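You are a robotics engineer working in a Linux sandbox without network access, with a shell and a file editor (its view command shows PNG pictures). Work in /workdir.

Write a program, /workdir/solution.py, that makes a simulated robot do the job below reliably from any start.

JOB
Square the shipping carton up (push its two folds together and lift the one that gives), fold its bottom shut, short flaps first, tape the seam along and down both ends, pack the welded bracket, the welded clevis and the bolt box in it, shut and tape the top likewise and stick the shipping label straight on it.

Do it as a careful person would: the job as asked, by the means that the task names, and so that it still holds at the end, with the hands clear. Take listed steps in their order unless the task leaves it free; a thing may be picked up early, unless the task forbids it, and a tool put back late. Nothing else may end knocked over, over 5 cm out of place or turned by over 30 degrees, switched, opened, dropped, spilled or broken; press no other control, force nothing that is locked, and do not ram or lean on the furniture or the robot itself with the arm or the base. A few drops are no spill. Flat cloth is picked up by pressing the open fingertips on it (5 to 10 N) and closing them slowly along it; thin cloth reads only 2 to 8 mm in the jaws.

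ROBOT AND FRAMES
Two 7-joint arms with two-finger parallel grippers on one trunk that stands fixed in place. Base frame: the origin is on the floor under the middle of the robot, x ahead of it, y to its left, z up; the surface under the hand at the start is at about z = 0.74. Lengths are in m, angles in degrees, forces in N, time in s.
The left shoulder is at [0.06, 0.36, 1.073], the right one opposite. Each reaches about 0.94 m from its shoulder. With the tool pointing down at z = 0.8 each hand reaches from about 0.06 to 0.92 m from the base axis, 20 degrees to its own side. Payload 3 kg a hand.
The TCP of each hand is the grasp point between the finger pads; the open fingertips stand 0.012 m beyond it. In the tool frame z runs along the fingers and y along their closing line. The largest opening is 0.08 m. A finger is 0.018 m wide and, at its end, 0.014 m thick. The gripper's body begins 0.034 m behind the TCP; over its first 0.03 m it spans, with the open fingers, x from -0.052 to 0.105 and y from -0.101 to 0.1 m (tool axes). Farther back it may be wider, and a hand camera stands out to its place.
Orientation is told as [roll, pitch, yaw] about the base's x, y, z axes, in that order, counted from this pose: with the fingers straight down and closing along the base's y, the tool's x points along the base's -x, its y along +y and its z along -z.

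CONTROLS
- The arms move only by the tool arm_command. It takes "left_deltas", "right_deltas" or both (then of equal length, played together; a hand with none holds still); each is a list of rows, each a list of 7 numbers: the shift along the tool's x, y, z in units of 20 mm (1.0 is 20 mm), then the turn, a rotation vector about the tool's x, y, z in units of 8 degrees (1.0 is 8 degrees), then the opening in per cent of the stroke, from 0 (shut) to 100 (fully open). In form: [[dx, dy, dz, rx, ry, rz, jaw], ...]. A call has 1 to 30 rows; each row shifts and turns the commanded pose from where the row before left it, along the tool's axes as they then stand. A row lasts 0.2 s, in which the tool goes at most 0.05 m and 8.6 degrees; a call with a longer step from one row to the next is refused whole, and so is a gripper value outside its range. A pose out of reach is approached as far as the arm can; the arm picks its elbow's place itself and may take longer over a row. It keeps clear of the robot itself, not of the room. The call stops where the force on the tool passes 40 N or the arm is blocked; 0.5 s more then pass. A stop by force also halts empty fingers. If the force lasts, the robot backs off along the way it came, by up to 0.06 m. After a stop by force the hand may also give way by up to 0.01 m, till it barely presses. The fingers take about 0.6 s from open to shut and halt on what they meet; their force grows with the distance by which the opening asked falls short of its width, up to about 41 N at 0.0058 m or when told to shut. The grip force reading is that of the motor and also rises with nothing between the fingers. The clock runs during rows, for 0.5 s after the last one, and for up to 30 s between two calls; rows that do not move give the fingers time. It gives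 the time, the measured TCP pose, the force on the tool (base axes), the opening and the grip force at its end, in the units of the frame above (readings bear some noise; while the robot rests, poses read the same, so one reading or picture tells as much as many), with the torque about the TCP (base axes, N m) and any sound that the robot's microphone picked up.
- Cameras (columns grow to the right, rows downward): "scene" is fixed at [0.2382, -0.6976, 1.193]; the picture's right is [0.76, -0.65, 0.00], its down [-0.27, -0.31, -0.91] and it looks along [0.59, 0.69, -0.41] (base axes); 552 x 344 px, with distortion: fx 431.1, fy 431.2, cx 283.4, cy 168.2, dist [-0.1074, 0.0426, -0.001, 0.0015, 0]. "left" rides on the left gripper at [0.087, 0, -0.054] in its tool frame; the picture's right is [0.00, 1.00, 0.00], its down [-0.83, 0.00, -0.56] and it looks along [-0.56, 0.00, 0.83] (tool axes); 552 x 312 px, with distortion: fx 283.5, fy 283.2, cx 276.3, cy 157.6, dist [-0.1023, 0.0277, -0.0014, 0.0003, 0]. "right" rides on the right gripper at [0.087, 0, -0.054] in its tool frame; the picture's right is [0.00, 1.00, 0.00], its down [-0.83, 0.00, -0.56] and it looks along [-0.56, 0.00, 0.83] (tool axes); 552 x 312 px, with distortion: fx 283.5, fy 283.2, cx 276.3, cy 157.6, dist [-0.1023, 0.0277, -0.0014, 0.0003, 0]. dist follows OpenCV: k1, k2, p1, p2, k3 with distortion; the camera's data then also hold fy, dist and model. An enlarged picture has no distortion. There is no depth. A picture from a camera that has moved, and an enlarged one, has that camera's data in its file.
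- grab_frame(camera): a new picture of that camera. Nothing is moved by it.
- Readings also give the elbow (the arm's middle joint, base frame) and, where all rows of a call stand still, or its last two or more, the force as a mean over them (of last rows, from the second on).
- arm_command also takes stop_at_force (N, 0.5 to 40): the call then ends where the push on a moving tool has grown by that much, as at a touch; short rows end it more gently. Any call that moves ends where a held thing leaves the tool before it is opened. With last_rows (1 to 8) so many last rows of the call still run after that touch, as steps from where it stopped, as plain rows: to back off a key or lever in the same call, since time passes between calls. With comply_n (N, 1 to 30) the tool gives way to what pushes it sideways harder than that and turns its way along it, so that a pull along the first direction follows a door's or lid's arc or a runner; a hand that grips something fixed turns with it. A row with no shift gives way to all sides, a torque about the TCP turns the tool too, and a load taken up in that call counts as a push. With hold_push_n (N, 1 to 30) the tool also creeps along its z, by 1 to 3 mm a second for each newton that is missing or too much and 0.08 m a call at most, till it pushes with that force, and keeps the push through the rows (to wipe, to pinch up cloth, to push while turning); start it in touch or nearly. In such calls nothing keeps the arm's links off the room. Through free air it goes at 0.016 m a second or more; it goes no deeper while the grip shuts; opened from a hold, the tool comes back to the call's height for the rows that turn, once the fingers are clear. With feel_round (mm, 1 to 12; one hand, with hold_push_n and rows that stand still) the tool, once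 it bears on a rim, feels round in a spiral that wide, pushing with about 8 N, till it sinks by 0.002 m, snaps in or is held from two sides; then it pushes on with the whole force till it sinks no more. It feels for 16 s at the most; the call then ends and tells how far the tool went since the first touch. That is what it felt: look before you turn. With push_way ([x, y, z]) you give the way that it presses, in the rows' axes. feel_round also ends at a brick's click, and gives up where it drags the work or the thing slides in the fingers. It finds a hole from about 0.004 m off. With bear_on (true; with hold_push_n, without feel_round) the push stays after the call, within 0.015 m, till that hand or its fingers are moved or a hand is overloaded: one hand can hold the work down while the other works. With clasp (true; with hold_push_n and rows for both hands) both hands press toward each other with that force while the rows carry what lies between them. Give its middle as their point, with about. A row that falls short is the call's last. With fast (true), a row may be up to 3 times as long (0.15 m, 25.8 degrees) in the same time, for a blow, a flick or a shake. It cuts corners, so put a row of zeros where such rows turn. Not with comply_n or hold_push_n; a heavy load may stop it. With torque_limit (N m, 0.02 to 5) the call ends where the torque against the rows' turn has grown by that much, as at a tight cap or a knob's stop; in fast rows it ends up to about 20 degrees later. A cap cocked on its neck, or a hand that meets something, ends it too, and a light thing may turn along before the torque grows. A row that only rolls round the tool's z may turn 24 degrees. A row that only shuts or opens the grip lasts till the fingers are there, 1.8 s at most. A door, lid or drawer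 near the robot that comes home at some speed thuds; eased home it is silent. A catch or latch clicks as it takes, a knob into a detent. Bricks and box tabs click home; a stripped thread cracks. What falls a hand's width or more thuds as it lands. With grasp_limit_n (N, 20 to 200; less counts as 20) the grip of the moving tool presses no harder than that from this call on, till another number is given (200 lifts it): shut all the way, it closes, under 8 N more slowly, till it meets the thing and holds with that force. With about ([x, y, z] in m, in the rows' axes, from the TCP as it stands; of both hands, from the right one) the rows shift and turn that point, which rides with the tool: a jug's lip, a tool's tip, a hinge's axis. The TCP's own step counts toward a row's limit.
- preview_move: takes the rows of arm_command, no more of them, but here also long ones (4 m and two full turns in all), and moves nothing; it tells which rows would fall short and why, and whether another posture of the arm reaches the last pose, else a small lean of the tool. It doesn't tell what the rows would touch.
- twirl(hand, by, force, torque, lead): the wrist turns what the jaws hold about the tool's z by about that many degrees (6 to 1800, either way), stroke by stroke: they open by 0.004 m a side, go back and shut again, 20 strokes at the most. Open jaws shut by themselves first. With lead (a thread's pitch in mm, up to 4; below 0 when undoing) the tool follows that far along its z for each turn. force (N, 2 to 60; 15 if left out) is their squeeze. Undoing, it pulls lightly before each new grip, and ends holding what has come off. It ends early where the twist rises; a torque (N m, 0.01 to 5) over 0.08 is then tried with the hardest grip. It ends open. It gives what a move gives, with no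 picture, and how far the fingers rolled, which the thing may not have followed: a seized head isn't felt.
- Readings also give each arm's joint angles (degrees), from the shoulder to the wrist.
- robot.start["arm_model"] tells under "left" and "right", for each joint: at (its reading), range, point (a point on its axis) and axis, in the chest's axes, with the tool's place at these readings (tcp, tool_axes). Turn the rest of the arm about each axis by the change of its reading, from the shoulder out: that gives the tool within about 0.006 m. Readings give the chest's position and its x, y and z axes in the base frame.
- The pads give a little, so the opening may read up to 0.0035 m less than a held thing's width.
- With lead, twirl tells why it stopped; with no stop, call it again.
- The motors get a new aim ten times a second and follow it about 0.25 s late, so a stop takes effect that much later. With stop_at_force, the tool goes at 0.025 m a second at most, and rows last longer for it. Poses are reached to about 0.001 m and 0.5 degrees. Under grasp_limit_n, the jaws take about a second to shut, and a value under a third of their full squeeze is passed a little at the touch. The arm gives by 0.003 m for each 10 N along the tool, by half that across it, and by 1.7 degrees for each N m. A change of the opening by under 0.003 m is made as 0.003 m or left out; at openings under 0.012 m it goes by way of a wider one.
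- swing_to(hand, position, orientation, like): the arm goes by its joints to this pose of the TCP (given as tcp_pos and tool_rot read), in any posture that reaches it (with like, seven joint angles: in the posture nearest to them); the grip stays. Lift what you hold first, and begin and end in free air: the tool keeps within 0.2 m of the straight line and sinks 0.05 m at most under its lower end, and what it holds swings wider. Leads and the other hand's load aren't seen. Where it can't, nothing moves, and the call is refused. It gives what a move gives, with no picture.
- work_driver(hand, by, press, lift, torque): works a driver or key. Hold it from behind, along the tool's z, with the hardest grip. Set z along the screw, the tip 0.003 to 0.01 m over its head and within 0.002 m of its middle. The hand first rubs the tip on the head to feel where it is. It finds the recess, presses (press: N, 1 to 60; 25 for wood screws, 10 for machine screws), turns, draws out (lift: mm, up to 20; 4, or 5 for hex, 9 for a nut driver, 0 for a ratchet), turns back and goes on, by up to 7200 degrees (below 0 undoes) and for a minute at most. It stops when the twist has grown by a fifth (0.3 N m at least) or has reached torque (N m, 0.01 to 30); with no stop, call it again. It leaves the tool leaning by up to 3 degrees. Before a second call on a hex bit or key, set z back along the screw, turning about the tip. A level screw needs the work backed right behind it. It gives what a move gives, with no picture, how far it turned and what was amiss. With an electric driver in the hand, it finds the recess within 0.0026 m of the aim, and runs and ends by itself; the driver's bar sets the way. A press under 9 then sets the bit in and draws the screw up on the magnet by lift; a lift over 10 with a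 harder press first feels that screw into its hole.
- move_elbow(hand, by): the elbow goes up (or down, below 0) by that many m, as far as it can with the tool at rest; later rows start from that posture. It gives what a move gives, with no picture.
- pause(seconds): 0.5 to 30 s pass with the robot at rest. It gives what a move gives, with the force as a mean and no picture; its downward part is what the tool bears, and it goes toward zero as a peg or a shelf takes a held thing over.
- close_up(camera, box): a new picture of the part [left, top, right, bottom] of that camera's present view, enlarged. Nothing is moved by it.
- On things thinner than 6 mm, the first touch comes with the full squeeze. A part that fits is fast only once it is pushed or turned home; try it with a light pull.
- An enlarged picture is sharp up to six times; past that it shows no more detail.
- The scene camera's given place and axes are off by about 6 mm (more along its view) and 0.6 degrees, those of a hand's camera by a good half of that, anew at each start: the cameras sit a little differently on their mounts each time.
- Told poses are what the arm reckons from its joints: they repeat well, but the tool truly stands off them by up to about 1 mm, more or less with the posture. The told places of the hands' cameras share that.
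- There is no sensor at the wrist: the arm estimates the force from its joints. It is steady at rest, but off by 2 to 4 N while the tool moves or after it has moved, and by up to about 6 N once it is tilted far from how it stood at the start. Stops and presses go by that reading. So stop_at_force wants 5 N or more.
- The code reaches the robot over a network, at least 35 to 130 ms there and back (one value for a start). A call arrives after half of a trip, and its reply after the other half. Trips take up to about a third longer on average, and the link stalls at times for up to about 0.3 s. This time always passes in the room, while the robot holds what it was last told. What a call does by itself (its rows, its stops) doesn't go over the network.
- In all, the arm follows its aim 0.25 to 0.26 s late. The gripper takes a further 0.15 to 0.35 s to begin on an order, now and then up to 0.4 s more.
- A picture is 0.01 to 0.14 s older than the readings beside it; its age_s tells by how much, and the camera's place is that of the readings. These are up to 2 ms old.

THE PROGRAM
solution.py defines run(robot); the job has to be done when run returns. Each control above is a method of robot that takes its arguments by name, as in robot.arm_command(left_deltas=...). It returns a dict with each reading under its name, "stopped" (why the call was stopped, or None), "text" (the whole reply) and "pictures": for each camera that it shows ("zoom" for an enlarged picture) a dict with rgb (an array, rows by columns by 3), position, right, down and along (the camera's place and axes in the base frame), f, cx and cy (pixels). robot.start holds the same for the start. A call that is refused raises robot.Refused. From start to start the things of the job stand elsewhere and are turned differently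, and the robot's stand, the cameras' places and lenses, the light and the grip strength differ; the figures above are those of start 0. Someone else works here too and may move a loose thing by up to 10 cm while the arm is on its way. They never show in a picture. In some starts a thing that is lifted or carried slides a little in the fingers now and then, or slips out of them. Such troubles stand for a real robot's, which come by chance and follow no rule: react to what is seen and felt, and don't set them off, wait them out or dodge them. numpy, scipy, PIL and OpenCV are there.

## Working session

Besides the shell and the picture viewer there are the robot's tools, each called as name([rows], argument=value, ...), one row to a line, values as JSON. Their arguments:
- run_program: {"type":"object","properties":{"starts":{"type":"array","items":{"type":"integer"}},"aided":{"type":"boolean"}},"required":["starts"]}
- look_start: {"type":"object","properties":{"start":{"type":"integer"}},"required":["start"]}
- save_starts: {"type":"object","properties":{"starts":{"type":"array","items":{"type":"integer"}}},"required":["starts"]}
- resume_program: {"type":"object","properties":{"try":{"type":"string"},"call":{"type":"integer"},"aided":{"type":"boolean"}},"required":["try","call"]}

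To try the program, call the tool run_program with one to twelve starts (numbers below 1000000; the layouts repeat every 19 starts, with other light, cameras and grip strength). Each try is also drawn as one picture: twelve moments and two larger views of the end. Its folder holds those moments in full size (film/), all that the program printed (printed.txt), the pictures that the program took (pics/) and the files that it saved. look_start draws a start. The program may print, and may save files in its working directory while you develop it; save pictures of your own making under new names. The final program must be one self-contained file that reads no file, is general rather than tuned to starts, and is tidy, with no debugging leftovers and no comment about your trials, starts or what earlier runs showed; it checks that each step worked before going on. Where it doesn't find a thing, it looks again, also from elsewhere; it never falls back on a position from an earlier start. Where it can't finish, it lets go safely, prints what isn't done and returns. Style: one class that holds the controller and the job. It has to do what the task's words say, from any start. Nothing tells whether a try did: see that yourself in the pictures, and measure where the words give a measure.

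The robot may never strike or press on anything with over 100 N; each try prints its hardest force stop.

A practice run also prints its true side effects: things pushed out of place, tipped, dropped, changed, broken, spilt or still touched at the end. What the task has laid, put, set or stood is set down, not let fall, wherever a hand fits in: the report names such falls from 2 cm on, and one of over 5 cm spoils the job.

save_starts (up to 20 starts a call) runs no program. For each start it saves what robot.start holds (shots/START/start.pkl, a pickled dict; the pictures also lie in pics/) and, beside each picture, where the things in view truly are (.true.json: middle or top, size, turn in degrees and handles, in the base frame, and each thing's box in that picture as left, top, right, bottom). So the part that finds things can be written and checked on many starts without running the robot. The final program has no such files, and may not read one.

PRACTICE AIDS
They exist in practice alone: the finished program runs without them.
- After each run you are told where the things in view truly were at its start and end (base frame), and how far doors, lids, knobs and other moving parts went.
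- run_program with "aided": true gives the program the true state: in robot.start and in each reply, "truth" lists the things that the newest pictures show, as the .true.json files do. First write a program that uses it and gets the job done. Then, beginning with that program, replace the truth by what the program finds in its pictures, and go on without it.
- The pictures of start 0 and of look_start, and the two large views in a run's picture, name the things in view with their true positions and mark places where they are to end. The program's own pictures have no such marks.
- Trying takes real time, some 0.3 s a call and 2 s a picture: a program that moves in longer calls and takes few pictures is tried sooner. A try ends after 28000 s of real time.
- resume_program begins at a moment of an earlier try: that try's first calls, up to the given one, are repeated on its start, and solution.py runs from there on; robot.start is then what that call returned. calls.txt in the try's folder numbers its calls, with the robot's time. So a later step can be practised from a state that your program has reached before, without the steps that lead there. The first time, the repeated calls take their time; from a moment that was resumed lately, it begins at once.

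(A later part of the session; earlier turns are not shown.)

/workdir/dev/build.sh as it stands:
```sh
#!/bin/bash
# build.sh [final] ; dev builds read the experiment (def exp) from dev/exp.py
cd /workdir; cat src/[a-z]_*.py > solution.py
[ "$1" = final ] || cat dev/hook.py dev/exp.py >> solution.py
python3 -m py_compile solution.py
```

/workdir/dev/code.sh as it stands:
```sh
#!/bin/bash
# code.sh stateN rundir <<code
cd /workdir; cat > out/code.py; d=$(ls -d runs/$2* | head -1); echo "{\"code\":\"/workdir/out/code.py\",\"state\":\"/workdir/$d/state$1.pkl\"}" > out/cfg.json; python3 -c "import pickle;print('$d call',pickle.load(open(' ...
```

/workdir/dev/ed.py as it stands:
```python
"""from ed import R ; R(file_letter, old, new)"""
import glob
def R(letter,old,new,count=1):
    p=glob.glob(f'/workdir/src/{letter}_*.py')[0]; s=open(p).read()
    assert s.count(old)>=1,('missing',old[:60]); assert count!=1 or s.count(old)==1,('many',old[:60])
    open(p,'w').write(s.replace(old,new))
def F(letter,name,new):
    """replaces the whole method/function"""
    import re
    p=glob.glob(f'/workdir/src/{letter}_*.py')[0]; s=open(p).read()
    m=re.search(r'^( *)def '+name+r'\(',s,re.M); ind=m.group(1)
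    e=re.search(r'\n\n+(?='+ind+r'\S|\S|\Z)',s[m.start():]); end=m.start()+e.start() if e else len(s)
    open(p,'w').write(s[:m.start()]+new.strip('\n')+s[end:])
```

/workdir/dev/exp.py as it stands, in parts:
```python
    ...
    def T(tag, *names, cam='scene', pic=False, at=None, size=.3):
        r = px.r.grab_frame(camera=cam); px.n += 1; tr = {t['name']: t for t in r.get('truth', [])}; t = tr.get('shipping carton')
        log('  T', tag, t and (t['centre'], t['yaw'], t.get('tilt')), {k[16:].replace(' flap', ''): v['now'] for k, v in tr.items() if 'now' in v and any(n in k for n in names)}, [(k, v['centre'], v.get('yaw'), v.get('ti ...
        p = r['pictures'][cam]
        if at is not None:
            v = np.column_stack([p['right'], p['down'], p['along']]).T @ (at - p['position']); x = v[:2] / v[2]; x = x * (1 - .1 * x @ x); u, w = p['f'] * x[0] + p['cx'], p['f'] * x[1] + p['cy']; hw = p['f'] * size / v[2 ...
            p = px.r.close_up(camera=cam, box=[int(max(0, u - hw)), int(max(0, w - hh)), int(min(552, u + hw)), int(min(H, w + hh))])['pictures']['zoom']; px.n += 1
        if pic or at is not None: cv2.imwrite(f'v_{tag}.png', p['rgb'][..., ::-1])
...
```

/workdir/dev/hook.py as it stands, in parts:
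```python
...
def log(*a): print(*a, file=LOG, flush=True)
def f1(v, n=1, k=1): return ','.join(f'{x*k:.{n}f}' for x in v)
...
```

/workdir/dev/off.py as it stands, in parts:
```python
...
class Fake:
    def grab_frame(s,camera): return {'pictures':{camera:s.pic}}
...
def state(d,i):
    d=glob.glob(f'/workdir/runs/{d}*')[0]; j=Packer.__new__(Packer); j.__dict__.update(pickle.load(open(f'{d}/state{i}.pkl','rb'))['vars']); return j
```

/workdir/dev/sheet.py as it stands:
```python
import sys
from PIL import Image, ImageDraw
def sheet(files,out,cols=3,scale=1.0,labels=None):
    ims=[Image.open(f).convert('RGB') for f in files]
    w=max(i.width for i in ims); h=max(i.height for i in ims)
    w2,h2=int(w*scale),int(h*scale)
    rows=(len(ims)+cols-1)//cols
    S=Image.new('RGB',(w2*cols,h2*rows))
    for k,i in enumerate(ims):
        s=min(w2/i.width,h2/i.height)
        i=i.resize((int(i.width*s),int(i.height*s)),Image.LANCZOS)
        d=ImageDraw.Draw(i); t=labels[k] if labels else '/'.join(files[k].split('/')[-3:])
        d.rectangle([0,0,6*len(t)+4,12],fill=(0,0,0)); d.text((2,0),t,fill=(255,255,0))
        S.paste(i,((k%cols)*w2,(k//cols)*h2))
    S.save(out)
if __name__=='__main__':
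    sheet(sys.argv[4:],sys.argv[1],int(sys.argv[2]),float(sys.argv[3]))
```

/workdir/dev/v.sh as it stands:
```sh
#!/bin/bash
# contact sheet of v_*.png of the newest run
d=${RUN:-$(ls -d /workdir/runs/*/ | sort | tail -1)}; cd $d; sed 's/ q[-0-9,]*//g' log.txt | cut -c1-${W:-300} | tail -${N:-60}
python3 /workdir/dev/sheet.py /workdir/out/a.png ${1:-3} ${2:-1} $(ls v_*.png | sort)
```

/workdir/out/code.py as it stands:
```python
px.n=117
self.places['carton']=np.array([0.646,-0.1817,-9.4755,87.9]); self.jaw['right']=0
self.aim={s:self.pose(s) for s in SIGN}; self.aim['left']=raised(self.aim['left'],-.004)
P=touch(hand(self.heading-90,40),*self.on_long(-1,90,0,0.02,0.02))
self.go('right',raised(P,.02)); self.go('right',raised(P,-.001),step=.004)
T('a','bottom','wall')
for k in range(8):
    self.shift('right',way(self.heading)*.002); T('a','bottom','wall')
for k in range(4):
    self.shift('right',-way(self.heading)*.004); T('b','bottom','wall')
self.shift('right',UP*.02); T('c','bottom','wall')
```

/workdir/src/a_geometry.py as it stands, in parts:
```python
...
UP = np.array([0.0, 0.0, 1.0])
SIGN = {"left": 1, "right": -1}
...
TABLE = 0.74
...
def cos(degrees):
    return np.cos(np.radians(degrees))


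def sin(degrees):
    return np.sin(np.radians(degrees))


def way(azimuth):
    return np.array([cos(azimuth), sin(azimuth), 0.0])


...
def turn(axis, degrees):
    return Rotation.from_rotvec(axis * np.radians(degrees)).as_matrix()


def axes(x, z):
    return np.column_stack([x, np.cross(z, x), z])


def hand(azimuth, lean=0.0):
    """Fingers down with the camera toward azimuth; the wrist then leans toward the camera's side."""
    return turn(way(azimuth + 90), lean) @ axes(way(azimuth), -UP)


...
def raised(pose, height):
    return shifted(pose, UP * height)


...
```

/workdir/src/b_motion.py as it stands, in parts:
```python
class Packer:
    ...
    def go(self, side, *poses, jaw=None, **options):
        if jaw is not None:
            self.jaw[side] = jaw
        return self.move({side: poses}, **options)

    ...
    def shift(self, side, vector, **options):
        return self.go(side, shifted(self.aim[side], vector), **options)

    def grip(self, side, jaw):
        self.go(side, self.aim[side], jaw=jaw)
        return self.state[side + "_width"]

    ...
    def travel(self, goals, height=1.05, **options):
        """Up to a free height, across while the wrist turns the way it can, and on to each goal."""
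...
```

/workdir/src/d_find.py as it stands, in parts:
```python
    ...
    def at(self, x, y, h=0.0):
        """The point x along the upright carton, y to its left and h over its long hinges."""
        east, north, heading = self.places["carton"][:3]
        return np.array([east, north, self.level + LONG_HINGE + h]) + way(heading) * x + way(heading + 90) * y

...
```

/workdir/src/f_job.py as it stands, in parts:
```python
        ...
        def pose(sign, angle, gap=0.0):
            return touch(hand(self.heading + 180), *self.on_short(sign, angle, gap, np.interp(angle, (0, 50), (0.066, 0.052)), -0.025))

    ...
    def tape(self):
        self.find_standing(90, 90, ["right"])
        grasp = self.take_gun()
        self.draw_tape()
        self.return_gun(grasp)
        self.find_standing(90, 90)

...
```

resume_program(try="056_start57", call=117, aided=true)

```text
start 57: the program ran to its end; ended at 243 s after 29 calls; force stops 0; side effects: dp carton back bottom is still touched; dp carton front bottom is still touched; picture: runs/061_start57/film.png
truly, at the start (base frame, m): shipping carton middle [0.73, -0.075, 0.742], turned -90.0 degrees; welded bracket middle [0.712, 0.127, 0.759], turned -101.0 degrees; shipping carton inside top [0.685, -0.075, 0.818], turned -90.0 degrees; welded clevis middle [0.706, 0.284, 0.759], turned 32.0 degrees; bolt box middle [0.587, 0.106, 0.756], turned 147.0 degrees; shipping label middle [0.82, 0.14, 0.815], turned -90.0 degrees; shipping carton back bottom flap middle [0.641, -0.225, 0.751], turned to 0.0 degrees (shut 90.0, open 0.0); shipping carton front bottom flap middle [0.641, -0.075, 0.742], turned to 0.0 degrees (shut 90.0, open 0.0); shipping carton right bottom flap middle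 [0.645, -0.26, 0.744], turned to -0.0 degrees (shut 90.0, open 0.0); shipping carton left bottom flap middle [0.645, -0.04, 0.748], turned to 0.0 degrees (shut 90.0, open 0.0); shipping carton back wall middle [0.73, -0.225, 0.751], turned to 178.0 degrees (shut 90.0, open 0.0); shipping carton right wall middle [0.73, -0.26, 0.744], turned to 2.0 degrees (shut 90.0, open 0.0); shipping carton left wall middle [0.73, -0.04, 0.748], turned to 2.0 degrees (shut 90.0, open 0.0); shipping carton back top flap middle [0.819, -0.225, 0.751], turned to 0.0 degrees (shut 90.0, open 0.0); shipping carton front top flap middle [0.819, -0.075, 0.742], turned to 0.0 degrees (shut 90.0, open 0.0); shipping carton left top flap middle [0.815, -0.04, 0.748], turned to 0.0 degrees (shut 90.0, open 0.0)
truly, at the end (base frame, m): shipping carton middle [0.629, -0.258, 0.866], turned -10.0 degrees; welded bracket middle [0.578, 0.45, 0.759], turned -160.0 degrees; shipping carton inside top [0.642, -0.183, 0.911], turned -10.0 degrees; welded clevis middle [0.706, 0.284, 0.759], turned 32.0 degrees; bolt box middle [0.58, 0.271, 0.756], turned -160.0 degrees; shipping label middle [0.82, 0.14, 0.815], turned -90.0 degrees; shipping carton left bottom flap middle [0.573, -0.172, 0.913], turned to 89.9 degrees (shut 90.0, open 0.0); shipping carton front bottom flap middle [0.635, -0.221, 0.917], turned to 90.1 degrees (shut 90.0, open 0.0); shipping carton left wall middle [0.536, -0.163, 0.866], turned to 87.4 degrees (shut 90.0, open 0.0); shipping carton back bottom flap middle [0.656, -0.146, 0.917], turned to 90.2 degrees (shut 90.0, open 0.0); shipping carton back wall middle [0.663, -0.108, 0.866], turned to 92.6 degrees (shut 90.0, open 0.0); shipping carton left top flap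 middle [0.536, -0.163, 0.781], turned to 0.0 degrees (shut 90.0, open 0.0); shipping carton front top flap middle [0.629, -0.256, 0.778], turned to 3.6 degrees (shut 90.0, open 0.0); shipping carton back top flap middle [0.662, -0.111, 0.778], turned to 3.1 degrees (shut 90.0, open 0.0); red tape gun middle [0.744, -0.456, 0.769], turned 10.0 degrees; label feeder middle [0.846, 0.14, 0.777], turned -90.0 degrees
truly, parts that move: shipping carton back bottom flap turns from 90 (shut) to 0 (open) degrees: 0 at the start, -0.9 to 90.3 on the way, 90.2 at the end; shipping carton front bottom flap turns from 90 (shut) to 0 (open) degrees: 0 at the start, -1.1 to 90.3 on the way, 90.1 at the end; shipping carton right bottom flap turns from 90 (shut) to 0 (open) degrees: -0 at the start, -0 to 118.4 on the way, 89.9 at the end; shipping carton left bottom flap turns from 90 (shut) to 0 (open) degrees: 0 at the start, 0 to 117.1 on the way, 89.9 at the end; shipping carton back wall turns from 90 (shut) to 0 (open) degrees: 178 at the start, 90 to 178 on the way, 92.6 at the end; shipping carton right wall turns from 90 (shut) to 0 (open) degrees: 2 at the start, 2 to 90 on the way, 87.4 at the end; shipping carton left wall turns from 90 (shut) to 0 (open) degrees: 2 at the start, 2 to 90 on the way, 87.4 at the end; shipping carton back top flap turns from 90 (shut) to 0 (open) degrees: 0 at the start, 0 to 7.1 on the way, 3.1 at the end
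```

```bash
cd /workdir; grep " T " runs/061*/log.txt | sed "s/ bottom//g; s/'//g" | cut -c1-220
```

```text
  T a ([0.63, -0.258, 0.866], -10.0, 90) {left: 89.8, front: 90.1, left wall: 87.4, right: 89.8, back: 90.1, back wall: 92.6, right wall: 87.4} [] L [-0.4, -0.4, 9.6] R [-0.7, -0.6, 4.3]
  T a ([0.63, -0.258, 0.866], -10.0, 90) {left: 89.8, front: 90.1, left wall: 87.4, right: 89.8, back: 90.1, right wall: 87.4, back wall: 92.6} [] L [-0.4, -0.2, 9.7] R [-3.2, -0.6, 4.1]
  T a ([0.63, -0.258, 0.866], -10.0, 90) {left: 89.8, front: 90.1, left wall: 87.5, right: 89.8, back: 90.1, right wall: 87.5, back wall: 92.5} [] L [-0.3, -0.2, 9.6] R [-3.2, 0.2, 3.4]
  T a ([0.63, -0.258, 0.866], -10.0, 90) {left: 89.8, front: 90.1, left wall: 87.5, right: 89.8, back: 90.1, right wall: 87.5, back wall: 92.5} [] L [-0.2, -0.2, 9.5] R [-2.6, 0.6, 3.5]
  T a ([0.63, -0.258, 0.866], -10.0, 90) {left: 89.9, front: 90.2, right: 89.9, left wall: 87.5, back: 90.2, right wall: 87.5, back wall: 92.5} [] L [-0.1, -0.2, 9.5] R [-3.0, -0.2, 2.5]
  T a ([0.63, -0.258, 0.866], -10.0, 90) {left: 89.9, front: 90.2, right: 89.9, left wall: 87.5, back: 90.2, right wall: 87.5, back wall: 92.5} [] L [-0.4, -0.1, 9.6] R [-2.9, 1.2, 2.7]
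  T a ([0.63, -0.258, 0.866], -10.0, 90) {left: 89.9, front: 90.2, right: 89.9, left wall: 87.5, back: 90.2, right wall: 87.5, back wall: 92.5} [] L [-1.0, 0.3, 9.9] R [-4.0, 0.2, 3.3]
  T a ([0.63, -0.258, 0.866], -10.0, 90) {left: 89.9, front: 90.2, right: 89.9, left wall: 87.5, back: 90.2, right wall: 87.5, back wall: 92.5} [] L [0.1, -0.5, 9.1] R [-4.3, 0.8, 3.9]
  T a ([0.63, -0.258, 0.866], -10.0, 90) {left: 90.0, front: 90.3, right: 90.0, left wall: 87.6, back: 90.3, right wall: 87.6, back wall: 92.4} [] L [-0.3, 0.0, 9.5] R [-5.0, 0.7, 3.7]
  T b ([0.63, -0.258, 0.866], -10.0, 90) {left: 90.0, front: 90.3, right: 90.0, left wall: 87.6, back: 90.3, right wall: 87.6, back wall: 92.4} [] L [-0.7, -0.5, 8.8] R [2.8, -0.2, 2.8]
  T b ([0.63, -0.258, 0.866], -10.0, 90) {left: 90.0, front: 90.3, right: 90.0, left wall: 87.6, back: 90.3, right wall: 87.6, back wall: 92.4} [] L [-1.5, -0.1, 9.6] R [3.7, -1.9, 2.7]
  T b ([0.629, -0.258, 0.866], -10.0, 90) {left: 90.0, front: 90.3, left wall: 87.5, right: 90.0, back: 90.3, right wall: 87.5, back wall: 92.5} [] L [-2.0, -0.1, 9.4] R [4.6, -2.3, 2.9]
  T b ([0.628, -0.258, 0.866], -10.0, 90) {left: 90.0, front: 90.3, left wall: 87.4, right: 90.0, back: 90.3, right wall: 87.4, back wall: 92.6} [] L [-2.3, 0.1, 9.6] R [4.7, -2.2, 2.3]
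  T c ([0.629, -0.258, 0.866], -10.0, 90) {left: 89.9, front: 90.1, left wall: 87.4, back: 90.2, right: 89.9, back wall: 92.6, right wall: 87.4} [] L [-1.8, -0.2, 9.5] R [0.7, 0.2, -2.3]
```

```bash
cd /workdir/dev; python3 - <<'E'
from ed import *
R('a','''# The tape gun: where it is gripped (its own frame), and its roller and blade from there (tool x, y).
GUN_GRIP = np.array([-0.053, -0.017, 0.029])
ROLLER, BLADE = np.array([-0.195, -0.0335]), np.array([-0.1845, -0.0085])''','''# The tape gun: where it is gripped (its own frame), the hand's lean at which the palm bears on the handle, so
# that the head can't sag, and the roller and the blade from the grip (toward the tail, toward the roll).
GUN_GRIP, GUN_LEAN = np.array([-0.042, -0.017, 0.029]), 25
ROLLER, BLADE = np.array([-0.184, -0.0335]), np.array([-0.1735, -0.0085])''')
R('f','''        return self.at(x, y, h + 0.0005), axes(UP * cos(pitch) - way(self.heading) * sin(pitch), way(self.heading + 90))''','''        rotation = axes(UP * cos(pitch) - way(self.heading) * sin(pitch), way(self.heading + 90))
        return self.at(x, y, h + 0.0005), turn(rotation[:, 1], -GUN_LEAN) @ rotation''')
R('f','@ GUN_GRIP, hand(heading + 180)','@ GUN_GRIP, hand(heading + 180, GUN_LEAN)')
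E
cd ..; dev/code.sh 3 056_start57 <<'E'
px.n=123
self.places['carton']=np.array([0.646,-0.1817,-9.4755,87.9]); self.jaw['right']=100
self.aim={s:self.pose(s) for s in SIGN}
gun=self.gun_pose
def G(tag,**k):
    r=px.r.grab_frame(camera='right'); px.n+=1; t=next(t for t in r['truth'] if 'gun' in t['name']); p,R=self.pose('right'); Rv=turn(R[:,1],GUN_LEAN)@R
    roller=p+Rv@[*ROLLER,0]-self.at(0,0,0.0005); c=next((t for t in r['truth'] if t['name']=='shipping carton'),None)
    log('  G',tag,'centre in hand',f1(Rv.T@(t['centre']-p),1,1e3),t['yaw'],t['tilt'],'roller',f1([roller@way(self.heading),roller[2]],1,1e3),'T %.2f'%(np.array(self.state['right_ft_torque'])@way(self.heading+90)),'L',self.state['left_force'],c and (c['centre'],c['yaw']))
    if k: T(tag,**k)
x,y,heading=0.7445,-0.4566,9.9
grasp=np.array([x, y, TABLE]) + turn(UP, heading) @ GUN_GRIP, hand(heading + 180, GUN_LEAN)
self.travel({'right':raised(grasp,.05)},.9)
for h in (.004,.002,0,-.001): self.go('right',raised(grasp,h),step=.01); G('h%g'%h)
self.grip('right',0); G('a2',at=grasp[0],size=.25)
self.shift('right',UP*.03,step=.03); G('lift')
self.go("right", (self.at(0.03, -0.26) * [1, 1, 0] + UP * 0.98, gun(0, 0, 45)[1]), gun(0.15, 0.03, 5, y=-0.12), gun(0.14, -0.03, -10))
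G('b0',at=self.at(.11,0,0))
self.go("right", gun(0.135, -0.07, -10), step=0.012); G('b1')
for F in (0,3,5,7):
    self.go("right", gun(0.1255, -0.07, -10, 0, F), step=0.008); G('F%d'%F)
self.go("right", gun(0.1255, -0.05, -10, 0, 7), step=0.008); G('b2')
self.go("right", gun(0.1255, -0.002, -10, 0, 7), step=0.008); G('b3',at=self.at(.11,0,0))
E
```

```text
runs/056_start57 call 117
```

resume_program(try="056_start57", call=123, aided=true)

```text
start 57: the program ran to its end; ended at 263 s after 35 calls; force stops 0; side effects: dp carton back bottom is still touched; dp carton front bottom is still touched; dp gun is still touched; picture: runs/062_start57/film.png
truly, at the start (base frame, m): shipping carton middle [0.73, -0.075, 0.742], turned -90.0 degrees; welded bracket middle [0.712, 0.127, 0.759], turned -101.0 degrees; shipping carton inside top [0.685, -0.075, 0.818], turned -90.0 degrees; welded clevis middle [0.706, 0.284, 0.759], turned 32.0 degrees; bolt box middle [0.587, 0.106, 0.756], turned 147.0 degrees; shipping label middle [0.82, 0.14, 0.815], turned -90.0 degrees; shipping carton back bottom flap middle [0.641, -0.225, 0.751], turned to 0.0 degrees (shut 90.0, open 0.0); shipping carton front bottom flap middle [0.641, -0.075, 0.742], turned to 0.0 degrees (shut 90.0, open 0.0); shipping carton right bottom flap middle [0.645, -0.26, 0.744], turned to -0.0 degrees (shut 90.0, open 0.0); shipping carton left bottom flap middle [0.645, -0.04, 0.748], turned to 0.0 degrees (shut 90.0, open 0.0); shipping carton back wall middle [0.73, -0.225, 0.751], turned to 178.0 degrees (shut 90.0, open 0.0); shipping carton right wall middle [0.73, -0.26, 0.744], turned to 2.0 degrees (shut 90.0, open 0.0); shipping carton left wall middle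 [0.73, -0.04, 0.748], turned to 2.0 degrees (shut 90.0, open 0.0); shipping carton back top flap middle [0.819, -0.225, 0.751], turned to 0.0 degrees (shut 90.0, open 0.0); shipping carton front top flap middle [0.819, -0.075, 0.742], turned to 0.0 degrees (shut 90.0, open 0.0); shipping carton left top flap middle [0.815, -0.04, 0.748], turned to 0.0 degrees (shut 90.0, open 0.0)
truly, at the end (base frame, m): shipping carton middle [0.63, -0.258, 0.866], turned -10.0 degrees; welded bracket middle [0.578, 0.45, 0.759], turned -160.0 degrees; shipping carton inside top [0.643, -0.183, 0.911], turned -10.0 degrees; welded clevis middle [0.706, 0.284, 0.759], turned 32.0 degrees; bolt box middle [0.58, 0.271, 0.756], turned -160.0 degrees; shipping label middle [0.82, 0.14, 0.815], turned -90.0 degrees; shipping carton left bottom flap middle [0.573, -0.172, 0.913], turned to 89.7 degrees (shut 90.0, open 0.0); red tape gun middle [0.838, -0.217, 1.05], turned -152.0 degrees; shipping carton left wall middle [0.536, -0.164, 0.866], turned to 87.4 degrees (shut 90.0, open 0.0); shipping carton front bottom flap middle [0.636, -0.221, 0.917], turned to 90.0 degrees (shut 90.0, open 0.0); shipping carton back bottom flap middle [0.656, -0.146, 0.917], turned to 90.0 degrees (shut 90.0, open 0.0); shipping carton back wall middle [0.663, -0.108, 0.866], turned to 92.6 degrees (shut 90.0, open 0.0); shipping carton right bottom flap middle [0.719, -0.194, 0.913], turned to 89.7 degrees (shut 90.0, open 0.0); shipping carton left top flap middle [0.536, -0.164, 0.781], turned to 0.0 degrees (shut 90.0, open 0.0); shipping carton front top flap middle [0.63, -0.256, 0.778], turned to 3.5 degrees (shut 90.0, open 0.0); leaflet middle [1.099, -0.17, 0.873], turned -90.0 degrees
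truly, parts that move: shipping carton back bottom flap turns from 90 (shut) to 0 (open) degrees: 0 at the start, 0 to 90.3 on the way, 90 at the end; shipping carton front bottom flap turns from 90 (shut) to 0 (open) degrees: 0 at the start, 0 to 90.2 on the way, 90 at the end; shipping carton right bottom flap turns from 90 (shut) to 0 (open) degrees: -0 at the start, -0 to 89.7 on the way, 89.7 at the end; shipping carton left bottom flap turns from 90 (shut) to 0 (open) degrees: 0 at the start, 0 to 90 on the way, 89.7 at the end; shipping carton back wall turns from 90 (shut) to 0 (open) degrees: 178 at the start, 92.6 to 178 on the way, 92.6 at the end; shipping carton right wall turns from 90 (shut) to 0 (open) degrees: 2 at the start, 2 to 87.4 on the way, 87.4 at the end; shipping carton left wall turns from 90 (shut) to 0 (open) degrees: 2 at the start, 2 to 87.4 on the way, 87.4 at the end; shipping carton back top flap turns from 90 (shut) to 0 (open) degrees: 0 at the start, 0 to 0 on the way, 0 at the end
```

```bash
cd /workdir; W=200 dev/v.sh 3 1 | grep -v "^  T \|^  File\|^    "
```

```text
#124 240 travel R 707,-480,819 F1,-1,1 w80.0
#125 241  R 706,-482,774 F-1,-1,4 w80.0
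  G h0.004 centre in hand -41.0,20.2,1.6 11.0 4 roller 293.4,-144.6 T 0.52 L [-0.5, 0.0, 9.5] ([0.63, -0.258, 0.866], -10.0)
#127 242  R 706,-482,772 F-0,-1,4 w80.0
  G h0.002 centre in hand -39.6,19.2,-0.1 11.0 5 roller 293.6,-146.2 T 0.48 L [-0.4, 0.4, 9.5] ([0.63, -0.258, 0.866], -10.0)
#129 243  R 706,-481,770 F-1,-1,4 w80.0
  G h0 centre in hand -39.9,18.6,-3.2 11.0 6 roller 293.1,-148.3 T 0.53 L [-0.3, 0.3, 9.4] ([0.63, -0.258, 0.866], -10.0)
#131 244  R 706,-482,770 F-1,0,5 w80.0
  G h-0.001 centre in hand -39.5,19.3,-3.8 11.0 6 roller 293.6,-149.5 T 0.55 L [-0.3, 0.1, 9.3] ([0.63, -0.258, 0.866], -10.0)
#133 246 grip R 706,-481,770 F-1,-0,6 w22.0g23
  G a2 centre in hand -39.5,17.8,-3.3 10.0 6 roller 293.3,-148.8 T 0.43 L [-0.2, 0.3, 9.4] ([0.63, -0.258, 0.866], -10.0)
#137 248  R 708,-480,798 F0,2,-4 w22.0g23
  G lift centre in hand -39.5,16.9,-2.8 10.0 6 roller 295.0,-119.6 T 0.26 L [-0.8, 2.1, 8.8] ([0.63, -0.258, 0.866], -10.0)
#139 253  R 850,-214,1064 F0,-0,-6 w22.0g22
  G b0 centre in hand -42.4,17.1,-3.1 -158.0 84 roller 143.0,-29.9 T -0.00 L [-1.4, 1.3, 11.4] ([0.63, -0.258, 0.866], -10.0)
#143 256  R 845,-214,1023 F-1,0,-5 w22.0g23
  G b1 centre in hand -40.3,17.0,-3.1 -157.0 84 roller 136.6,-70.3 T -0.04 L [-0.8, 1.7, 11.1] ([0.63, -0.258, 0.866], -10.0)
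#145 257  R 835,-213,1023 F1,-1,-5 w22.0g23
  G F0 centre in hand -40.4,17.6,-3.2 -157.0 84 roller 127.0,-70.1 T 0.01 L [-0.6, 1.4, 10.9] ([0.63, -0.258, 0.866], -10.0)
#147 258  R 832,-213,1024 F3,-1,-6 w22.0g23
  G F3 centre in hand -40.3,17.8,-3.3 -156.0 84 roller 125.2,-69.8 T -0.33 L [-0.7, 1.1, 10.9] ([0.63, -0.258, 0.866], -10.0)
#149 259  R 831,-213,1024 F4,-1,-6 w22.0g23
  G F5 centre in hand -39.9,17.5,-3.5 -155.0 84 roller 125.1,-69.6 T -0.26 L [-0.8, 1.5, 10.9] ([0.63, -0.258, 0.866], -10.0)
#151 260  R 829,-213,1025 F5,-2,-6 w22.0g23
  G F7 centre in hand -40.9,16.9,-3.4 -153.0 84 roller 124.6,-69.2 T -0.65 L [-0.8, 1.4, 10.9] ([0.63, -0.258, 0.866], -10.0)
#153 261  R 829,-212,1045 F4,-1,-6 w22.0g23
  G b2 centre in hand -40.2,17.2,-3.9 -152.0 84 roller 123.8,-48.6 T -0.59 L [-1.4, 1.7, 11.3] ([0.63, -0.258, 0.866], -10.0)
#155 263  R 828,-212,1093 F4,-2,-6 w22.0g23
  G b3 centre in hand -40.4,17.2,-3.3 -152.0 84 roller 122.8,-1.5 T -0.73 L [-1.7, 1.9, 11.5] ([0.63, -0.258, 0.866], -10.0)
```

View /workdir/out/a.png

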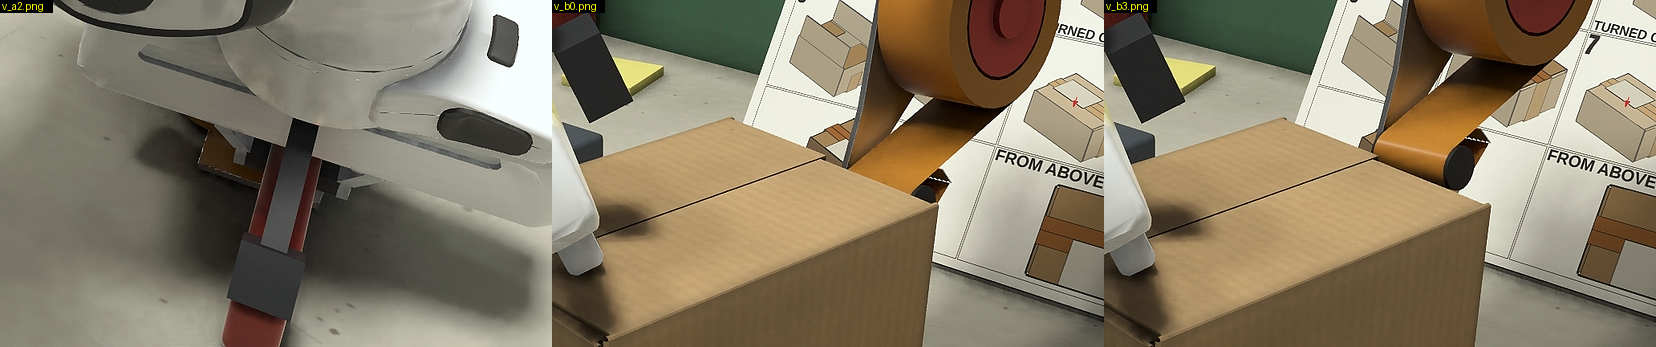

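```bash
cd /workdir/dev; python3 - <<'E'
from ed import *
R('a','np.array([-0.042, -0.017, 0.029]), 25','np.array([-0.042, -0.017, 0.029]), 19')
R('a',"the hand's lean at which the palm bears on the handle, so\n# that the head can't sag,","the lean at which the handle's tail bears on the hand, so\n# that the head can't sag,")
E
cd ..; sed -i 's/for h in (.004,.002,0,-.001)/for h in (0,)/' out/code.py; dev/build.sh
```

```text
(no output)
```

resume_program(try="056_start57", call=123, aided=true)

```text
start 57: the program ran to its end; ended at 260 s after 29 calls; force stops 0; side effects: dp carton back bottom is still touched; dp carton front bottom is still touched; dp gun is still touched; picture: runs/063_start57/film.png
truly, at the start (base frame, m): shipping carton middle [0.73, -0.075, 0.742], turned -90.0 degrees; welded bracket middle [0.712, 0.127, 0.759], turned -101.0 degrees; shipping carton inside top [0.685, -0.075, 0.818], turned -90.0 degrees; welded clevis middle [0.706, 0.284, 0.759], turned 32.0 degrees; bolt box middle [0.587, 0.106, 0.756], turned 147.0 degrees; shipping label middle [0.82, 0.14, 0.815], turned -90.0 degrees; shipping carton back bottom flap middle [0.641, -0.225, 0.751], turned to 0.0 degrees (shut 90.0, open 0.0); shipping carton front bottom flap middle [0.641, -0.075, 0.742], turned to 0.0 degrees (shut 90.0, open 0.0); shipping carton right bottom flap middle [0.645, -0.26, 0.744], turned to -0.0 degrees (shut 90.0, open 0.0); shipping carton left bottom flap middle [0.645, -0.04, 0.748], turned to 0.0 degrees (shut 90.0, open 0.0); shipping carton back wall middle [0.73, -0.225, 0.751], turned to 178.0 degrees (shut 90.0, open 0.0); shipping carton right wall middle [0.73, -0.26, 0.744], turned to 2.0 degrees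 (shut 90.0, open 0.0); shipping carton left wall middle [0.73, -0.04, 0.748], turned to 2.0 degrees (shut 90.0, open 0.0); shipping carton back top flap middle [0.819, -0.225, 0.751], turned to 0.0 degrees (shut 90.0, open 0.0); shipping carton front top flap middle [0.819, -0.075, 0.742], turned to 0.0 degrees (shut 90.0, open 0.0); shipping carton left top flap middle [0.815, -0.04, 0.748], turned to 0.0 degrees (shut 90.0, open 0.0)
truly, at the end (base frame, m): shipping carton middle [0.63, -0.258, 0.866], turned -10.0 degrees; welded bracket middle [0.578, 0.45, 0.759], turned -160.0 degrees; shipping carton inside top [0.643, -0.182, 0.911], turned -10.0 degrees; welded clevis middle [0.706, 0.284, 0.759], turned 32.0 degrees; bolt box middle [0.58, 0.271, 0.756], turned -160.0 degrees; shipping label middle [0.82, 0.14, 0.815], turned -90.0 degrees; shipping carton left bottom flap middle [0.573, -0.172, 0.913], turned to 89.7 degrees (shut 90.0, open 0.0); red tape gun middle [0.839, -0.215, 1.048], turned 180.0 degrees; shipping carton left wall middle [0.536, -0.163, 0.866], turned to 87.4 degrees (shut 90.0, open 0.0); shipping carton front bottom flap middle [0.636, -0.22, 0.917], turned to 90.0 degrees (shut 90.0, open 0.0); shipping carton back bottom flap middle [0.656, -0.145, 0.917], turned to 90.1 degrees (shut 90.0, open 0.0); shipping carton back wall middle [0.662, -0.108, 0.866], turned to 92.6 degrees (shut 90.0, open 0.0); shipping carton left top flap middle [0.536, -0.163, 0.781], turned to 0.0 degrees (shut 90.0, open 0.0); shipping carton front top flap middle [0.63, -0.256, 0.778], turned to 3.6 degrees (shut 90.0, open 0.0); leaflet middle [1.099, -0.17, 0.873], turned -90.0 degrees; label feeder middle [0.846, 0.14, 0.777], turned -90.0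 degrees
truly, parts that move: shipping carton back bottom flap turns from 90 (shut) to 0 (open) degrees: 0 at the start, 0 to 90.1 on the way, 90.1 at the end; shipping carton front bottom flap turns from 90 (shut) to 0 (open) degrees: 0 at the start, 0 to 90 on the way, 90 at the end; shipping carton right bottom flap turns from 90 (shut) to 0 (open) degrees: -0 at the start, -0 to 89.7 on the way, 89.7 at the end; shipping carton left bottom flap turns from 90 (shut) to 0 (open) degrees: 0 at the start, 0 to 89.7 on the way, 89.7 at the end; shipping carton back wall turns from 90 (shut) to 0 (open) degrees: 178 at the start, 92.6 to 178 on the way, 92.6 at the end; shipping carton right wall turns from 90 (shut) to 0 (open) degrees: 2 at the start, 2 to 87.4 on the way, 87.4 at the end; shipping carton left wall turns from 90 (shut) to 0 (open) degrees: 2 at the start, 2 to 87.4 on the way, 87.4 at the end; shipping carton back top flap turns from 90 (shut) to 0 (open) degrees: 0 at the start, 0 to 0 on the way, 0 at the end
```

```bash
cd /workdir; W=200 dev/v.sh 3 1 | grep -v "^  T \|^  File\|^    " | cut -c1-130
```

```text
#124 240 travel R 707,-480,819 F1,-1,1 w80.0
#125 241  R 707,-481,769 F1,-0,4 w80.0
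  G h0 centre in hand -40.9,18.5,-0.0 10.0 1 roller 294.1,-149.0 T 0.31 L [-0.7, 0.5, 9.5] ([0.63, -0.258, 0.866], -10.0)
#127 243 grip R 706,-481,769 F-0,-1,3 w22.0g23
  G a2 centre in hand -41.2,17.1,-0.4 10.0 1 roller 293.5,-149.6 T 0.36 L [-1.3, 0.5, 10.6] ([0.63, -0.258, 0.866], -10.0)
#131 245  R 707,-480,799 F1,0,-4 w22.0g23
  G lift centre in hand -41.8,17.7,-1.0 10.0 1 roller 293.9,-117.6 T 0.36 L [-1.1, 0.3, 9.6] ([0.63, -0.258, 0.866], -10.0)
#133 250  R 850,-215,1063 F0,1,-7 w22.0g23
  G b0 centre in hand -42.8,17.9,-1.5 175.0 89 roller 143.1,-30.2 T -0.07 L [-1.4, 0.8, 10.7] ([0.63, -0.258, 0.866], -10.0)
#137 253  R 845,-215,1022 F0,-1,-6 w22.0g23
  G b1 centre in hand -42.0,17.4,-0.4 177.0 89 roller 137.1,-70.4 T 0.01 L [-1.1, 1.0, 10.4] ([0.63, -0.258, 0.866], -10.0)
#139 254  R 836,-213,1022 F0,-0,-6 w22.0g23
  G F0 centre in hand -43.1,17.5,-0.7 177.0 89 roller 127.0,-70.3 T 0.04 L [-0.6, 0.6, 10.0] ([0.63, -0.258, 0.866], -10.0)
#141 255  R 833,-213,1023 F2,1,-6 w22.0g24
  G F3 centre in hand -41.9,16.6,-0.4 177.0 89 roller 126.3,-70.6 T -0.41 L [-1.3, 1.1, 10.4] ([0.63, -0.258, 0.866], -10.0)
#143 256  R 830,-212,1024 F4,0,-6 w22.0g23
  G F5 centre in hand -42.0,17.7,-1.6 178.0 89 roller 125.4,-69.9 T -0.57 L [-1.1, 1.7, 10.5] ([0.63, -0.258, 0.866], -10.0)
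#145 257  R 829,-212,1024 F4,-1,-6 w22.0g23
  G F7 centre in hand -42.3,17.7,-0.7 179.0 89 roller 124.6,-69.7 T -0.67 L [-1.2, 0.8, 10.3] ([0.63, -0.258, 0.866], -10.0)
#147 258  R 828,-212,1044 F4,-1,-8 w22.0g23 !! heard: rip
  G b2 centre in hand -41.8,17.8,-1.1 178.0 89 roller 123.2,-50.1 T -0.53 L [-1.5, 0.6, 10.6] ([0.63, -0.258, 0.866], -10.0)
#149 260  R 828,-212,1092 F3,-1,-7 w22.2g23
  G b3 centre in hand -42.3,18.0,-0.7 180.0 89 roller 122.9,-2.4 T -0.81 L [-2.2, 1.4, 10.5] ([0.63, -0.258, 0.866], -10.0)
```

View /workdir/out/a.png

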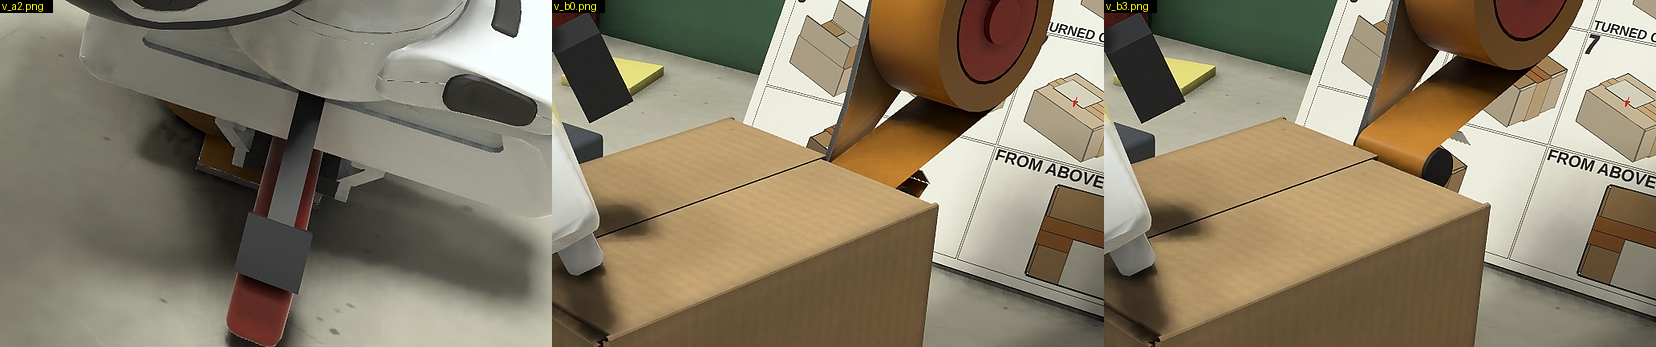

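```bash
cd /workdir
python3 - <<'E'
s=open('/workdir/out/code.py').read()
head=s[:s.index('x,y,heading=')].replace('px.n=123','px.n=139').replace("self.jaw['right']=100","self.jaw['right']=0")
open('/workdir/out/G.py','w').write(s[s.index('gun=self.gun_pose'):s.index('x,y,heading=')])
open('/workdir/out/code.py','w').write(head+'''
for F in (5,8,11,14,17):
    self.go("right", gun(0.1255, -0.07, -10, 0, F), step=0.008); G('F%d'%F)
for h in (-.06,-.05,-.04,-.03,-.02,-.01,-.002):
    self.go("right", gun(0.1255, h, -10, 0, 14), step=0.005); G('h%g'%h)
for a in (20,40,60,90):
    self.go("right", gun(0.1125 + 0.013 * cos(a), 0.0125 * sin(a), -10, a, np.interp(a,(0,60),(12,7))), step=0.005); G('a%d'%a)
for x in (.1,.08,.06):
    self.go("right", gun(x, 0.012, -8, 90, 8), step=0.008); G('x%g'%x)
T('z',at=self.at(.11,0,0))
''')
E
```

```text
(no output)
```

resume_program(try="063_start57", call=139, aided=true)

```text
start 57: the program ran to its end; ended at 275 s after 40 calls; force stops 0; side effects: dp carton back bottom is still touched; dp carton front bottom is still touched; dp gun is still touched; picture: runs/064_start57/film.png
truly, at the start (base frame, m): shipping carton middle [0.73, -0.075, 0.742], turned -90.0 degrees; welded bracket middle [0.712, 0.127, 0.759], turned -101.0 degrees; shipping carton inside top [0.685, -0.075, 0.818], turned -90.0 degrees; welded clevis middle [0.706, 0.284, 0.759], turned 32.0 degrees; bolt box middle [0.587, 0.106, 0.756], turned 147.0 degrees; shipping label middle [0.82, 0.14, 0.815], turned -90.0 degrees; shipping carton back bottom flap middle [0.641, -0.225, 0.751], turned to 0.0 degrees (shut 90.0, open 0.0); shipping carton front bottom flap middle [0.641, -0.075, 0.742], turned to 0.0 degrees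 (shut 90.0, open 0.0); shipping carton right bottom flap middle [0.645, -0.26, 0.744], turned to -0.0 degrees (shut 90.0, open 0.0); shipping carton left bottom flap middle [0.645, -0.04, 0.748], turned to 0.0 degrees (shut 90.0, open 0.0); shipping carton back wall middle [0.73, -0.225, 0.751], turned to 178.0 degrees (shut 90.0, open 0.0); shipping carton right wall middle [0.73, -0.26, 0.744], turned to 2.0 degrees (shut 90.0, open 0.0); shipping carton left wall middle [0.73, -0.04, 0.748], turned to 2.0 degrees (shut 90.0, open 0.0); shipping carton back top flap middle [0.819, -0.225, 0.751], turned to 0.0 degrees (shut 90.0, open 0.0); shipping carton front top flap middle [0.819, -0.075, 0.742], turned to 0.0 degrees (shut 90.0, open 0.0); shipping carton left top flap middle [0.815, -0.04, 0.748], turned to 0.0 degrees (shut 90.0, open 0.0)
truly, at the end (base frame, m): shipping carton middle [0.629, -0.258, 0.867], turned -10.0 degrees; welded bracket middle [0.578, 0.45, 0.759], turned -160.0 degrees; shipping carton inside top [0.642, -0.183, 0.911], turned -10.0 degrees; welded clevis middle [0.706, 0.284, 0.759], turned 32.0 degrees; bolt box middle [0.58, 0.271, 0.756], turned -160.0 degrees; shipping label middle [0.82, 0.14, 0.815], turned -90.0 degrees; shipping carton left bottom flap middle [0.572, -0.172, 0.913], turned to 90.0 degrees (shut 90.0, open 0.0); red tape gun middle [0.791, -0.209, 1.061], turned -29.0 degrees; shipping carton left wall middle [0.535, -0.164, 0.866], turned to 87.4 degrees (shut 90.0, open 0.0); shipping carton front bottom flap middle [0.635, -0.221, 0.917], turned to 90.2 degrees (shut 90.0, open 0.0); shipping carton back bottom flap middle [0.655, -0.146, 0.917], turned to 90.3 degrees (shut 90.0, open 0.0); shipping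 carton back wall middle [0.662, -0.108, 0.867], turned to 92.6 degrees (shut 90.0, open 0.0); shipping carton left top flap middle [0.535, -0.164, 0.781], turned to 0.0 degrees (shut 90.0, open 0.0); shipping carton front top flap middle [0.629, -0.256, 0.778], turned to 3.5 degrees (shut 90.0, open 0.0); shipping carton right wall middle [0.755, -0.203, 0.867], turned to 87.4 degrees (shut 90.0, open 0.0); leaflet middle [1.099, -0.17, 0.873], turned -90.0 degrees
truly, parts that move: shipping carton back bottom flap turns from 90 (shut) to 0 (open) degrees: 0 at the start, 0 to 90.3 on the way, 90.3 at the end; shipping carton front bottom flap turns from 90 (shut) to 0 (open) degrees: 0 at the start, 0 to 90.2 on the way, 90.2 at the end; shipping carton right bottom flap turns from 90 (shut) to 0 (open) degrees: -0 at the start, -0 to 89.7 on the way, 89.7 at the end; shipping carton left bottom flap turns from 90 (shut) to 0 (open) degrees: 0 at the start, 0 to 90 on the way, 90 at the end; shipping carton back wall turns from 90 (shut) to 0 (open) degrees: 178 at the start, 92.6 to 178 on the way, 92.6 at the end; shipping carton right wall turns from 90 (shut) to 0 (open) degrees: 2 at the start, 2 to 87.4 on the way, 87.4 at the end; shipping carton left wall turns from 90 (shut) to 0 (open) degrees: 2 at the start, 2 to 87.4 on the way, 87.4 at the end; shipping carton back top flap turns from 90 (shut) to 0 (open) degrees: 0 at the start, 0 to 0 on the way, 0 at the end
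```

```bash
cd /workdir; W=200 dev/v.sh 3 1 | grep -v "^  T \|^  File\|^    " | cut -c1-130 | sed 's/centre in hand //; s/(\[0.*//' | paste - - | sed 's/^#[0-9]* [0-9]*  R [-0-9,]*//'
```

```text
 F4,0,-6 w22.0g23	  G F5 -42.4,17.5,-0.9 178.0 89 roller 124.9,-69.6 T -0.68 L [-1.7, 0.2, 10.3] 
 F4,0,-6 w22.2g23	  G F8 -41.8,18.5,-1.1 179.0 89 roller 122.3,-69.3 T -0.74 L [-1.5, 0.8, 10.0] 
 F6,-1,-6 w22.5g23	  G F11 -42.0,18.6,-0.2 -179.0 89 roller 119.2,-68.1 T -0.77 L [-2.2, 0.9, 10.5] 
 F6,-1,-6 w23.0g23	  G F14 -41.7,19.2,-0.6 -176.0 89 roller 115.7,-67.4 T -0.69 L [-2.6, 1.3, 10.7] 
 F6,-1,-6 w23.2g23	  G F17 -41.4,20.7,-0.4 -170.0 88 roller 113.1,-66.5 T -0.85 L [-2.2, 1.2, 10.3] 
 F4,-0,-7 w23.2g23	  G h-0.06 -41.3,20.5,-1.0 -172.0 88 roller 113.1,-57.9 T -0.62 L [-2.5, 1.2, 10.6] 
 F3,-1,-7 w23.2g23	  G h-0.05 -42.0,20.2,-0.9 -172.0 88 roller 113.2,-47.1 T -0.47 L [-2.4, 1.3, 10.4] 
 F3,-1,-7 w23.2g23	  G h-0.04 -41.3,20.0,-1.4 -172.0 88 roller 113.4,-37.8 T -0.47 L [-2.3, 1.1, 10.5] 
 F2,-2,-6 w23.2g23	  G h-0.03 -42.1,20.2,-0.6 -171.0 88 roller 113.3,-27.1 T -0.58 L [-2.4, 1.3, 10.5] 
 F3,-1,-7 w23.2g23	  G h-0.02 -40.7,20.5,-1.0 -171.0 88 roller 113.0,-17.5 T -0.61 L [-2.2, 1.1, 10.3] 
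 F4,-1,-7 w23.2g23	  G h-0.01 -41.2,20.6,-1.0 -171.0 88 roller 113.0,-8.0 T -0.54 L [-2.3, 1.1, 10.3] 
 F3,-0,-7 w23.2g23	  G h-0.002 -41.6,20.7,-1.2 -171.0 88 roller 113.0,0.4 T -0.60 L [-2.2, 1.1, 10.1] 
 F0,-0,-5 w23.0g23	  G a20 -42.1,20.2,-1.2 -176.0 88 roller 115.1,5.7 T -0.24 L [-2.3, 1.2, 10.4] 
 F0,-1,-5 w22.5g23	  G a40 -42.9,18.3,-1.2 -179.0 89 roller 116.9,7.2 T -0.19 L [-2.4, 1.1, 10.6] 
 F-0,-1,-7 w22.2g23	  G a60 -43.0,18.3,-1.1 -180.0 89 roller 116.8,8.4 T -0.24 L [-2.3, 1.1, 10.4] 
 F3,-1,-6 w22.2g23	  G a90 -43.2,18.0,-1.3 -180.0 89 roller 116.6,8.7 T -0.53 L [-1.9, 0.8, 9.6] 
 F8,-2,-2 w23.0g23 !! heard: rip	  G x0.1 -42.7,20.7,-0.7 -161.0 89 roller 109.0,9.8 T -0.82 L [-2.2, 1.0, 9.9] 
 F7,-2,-5 w26.0g23 !! heard: rip	  G x0.08 -40.5,25.6,-1.5 -40.0 87 roller 88.7,6.1 T -0.83 L [-2.8, 1.5, 9.9] 
 F8,-2,-6 w28.5g23	  G x0.06 -39.5,29.9,-2.0 -29.0 85 roller 69.9,6.1 T -1.03 L [-4.1, 1.8, 10.6] 
```

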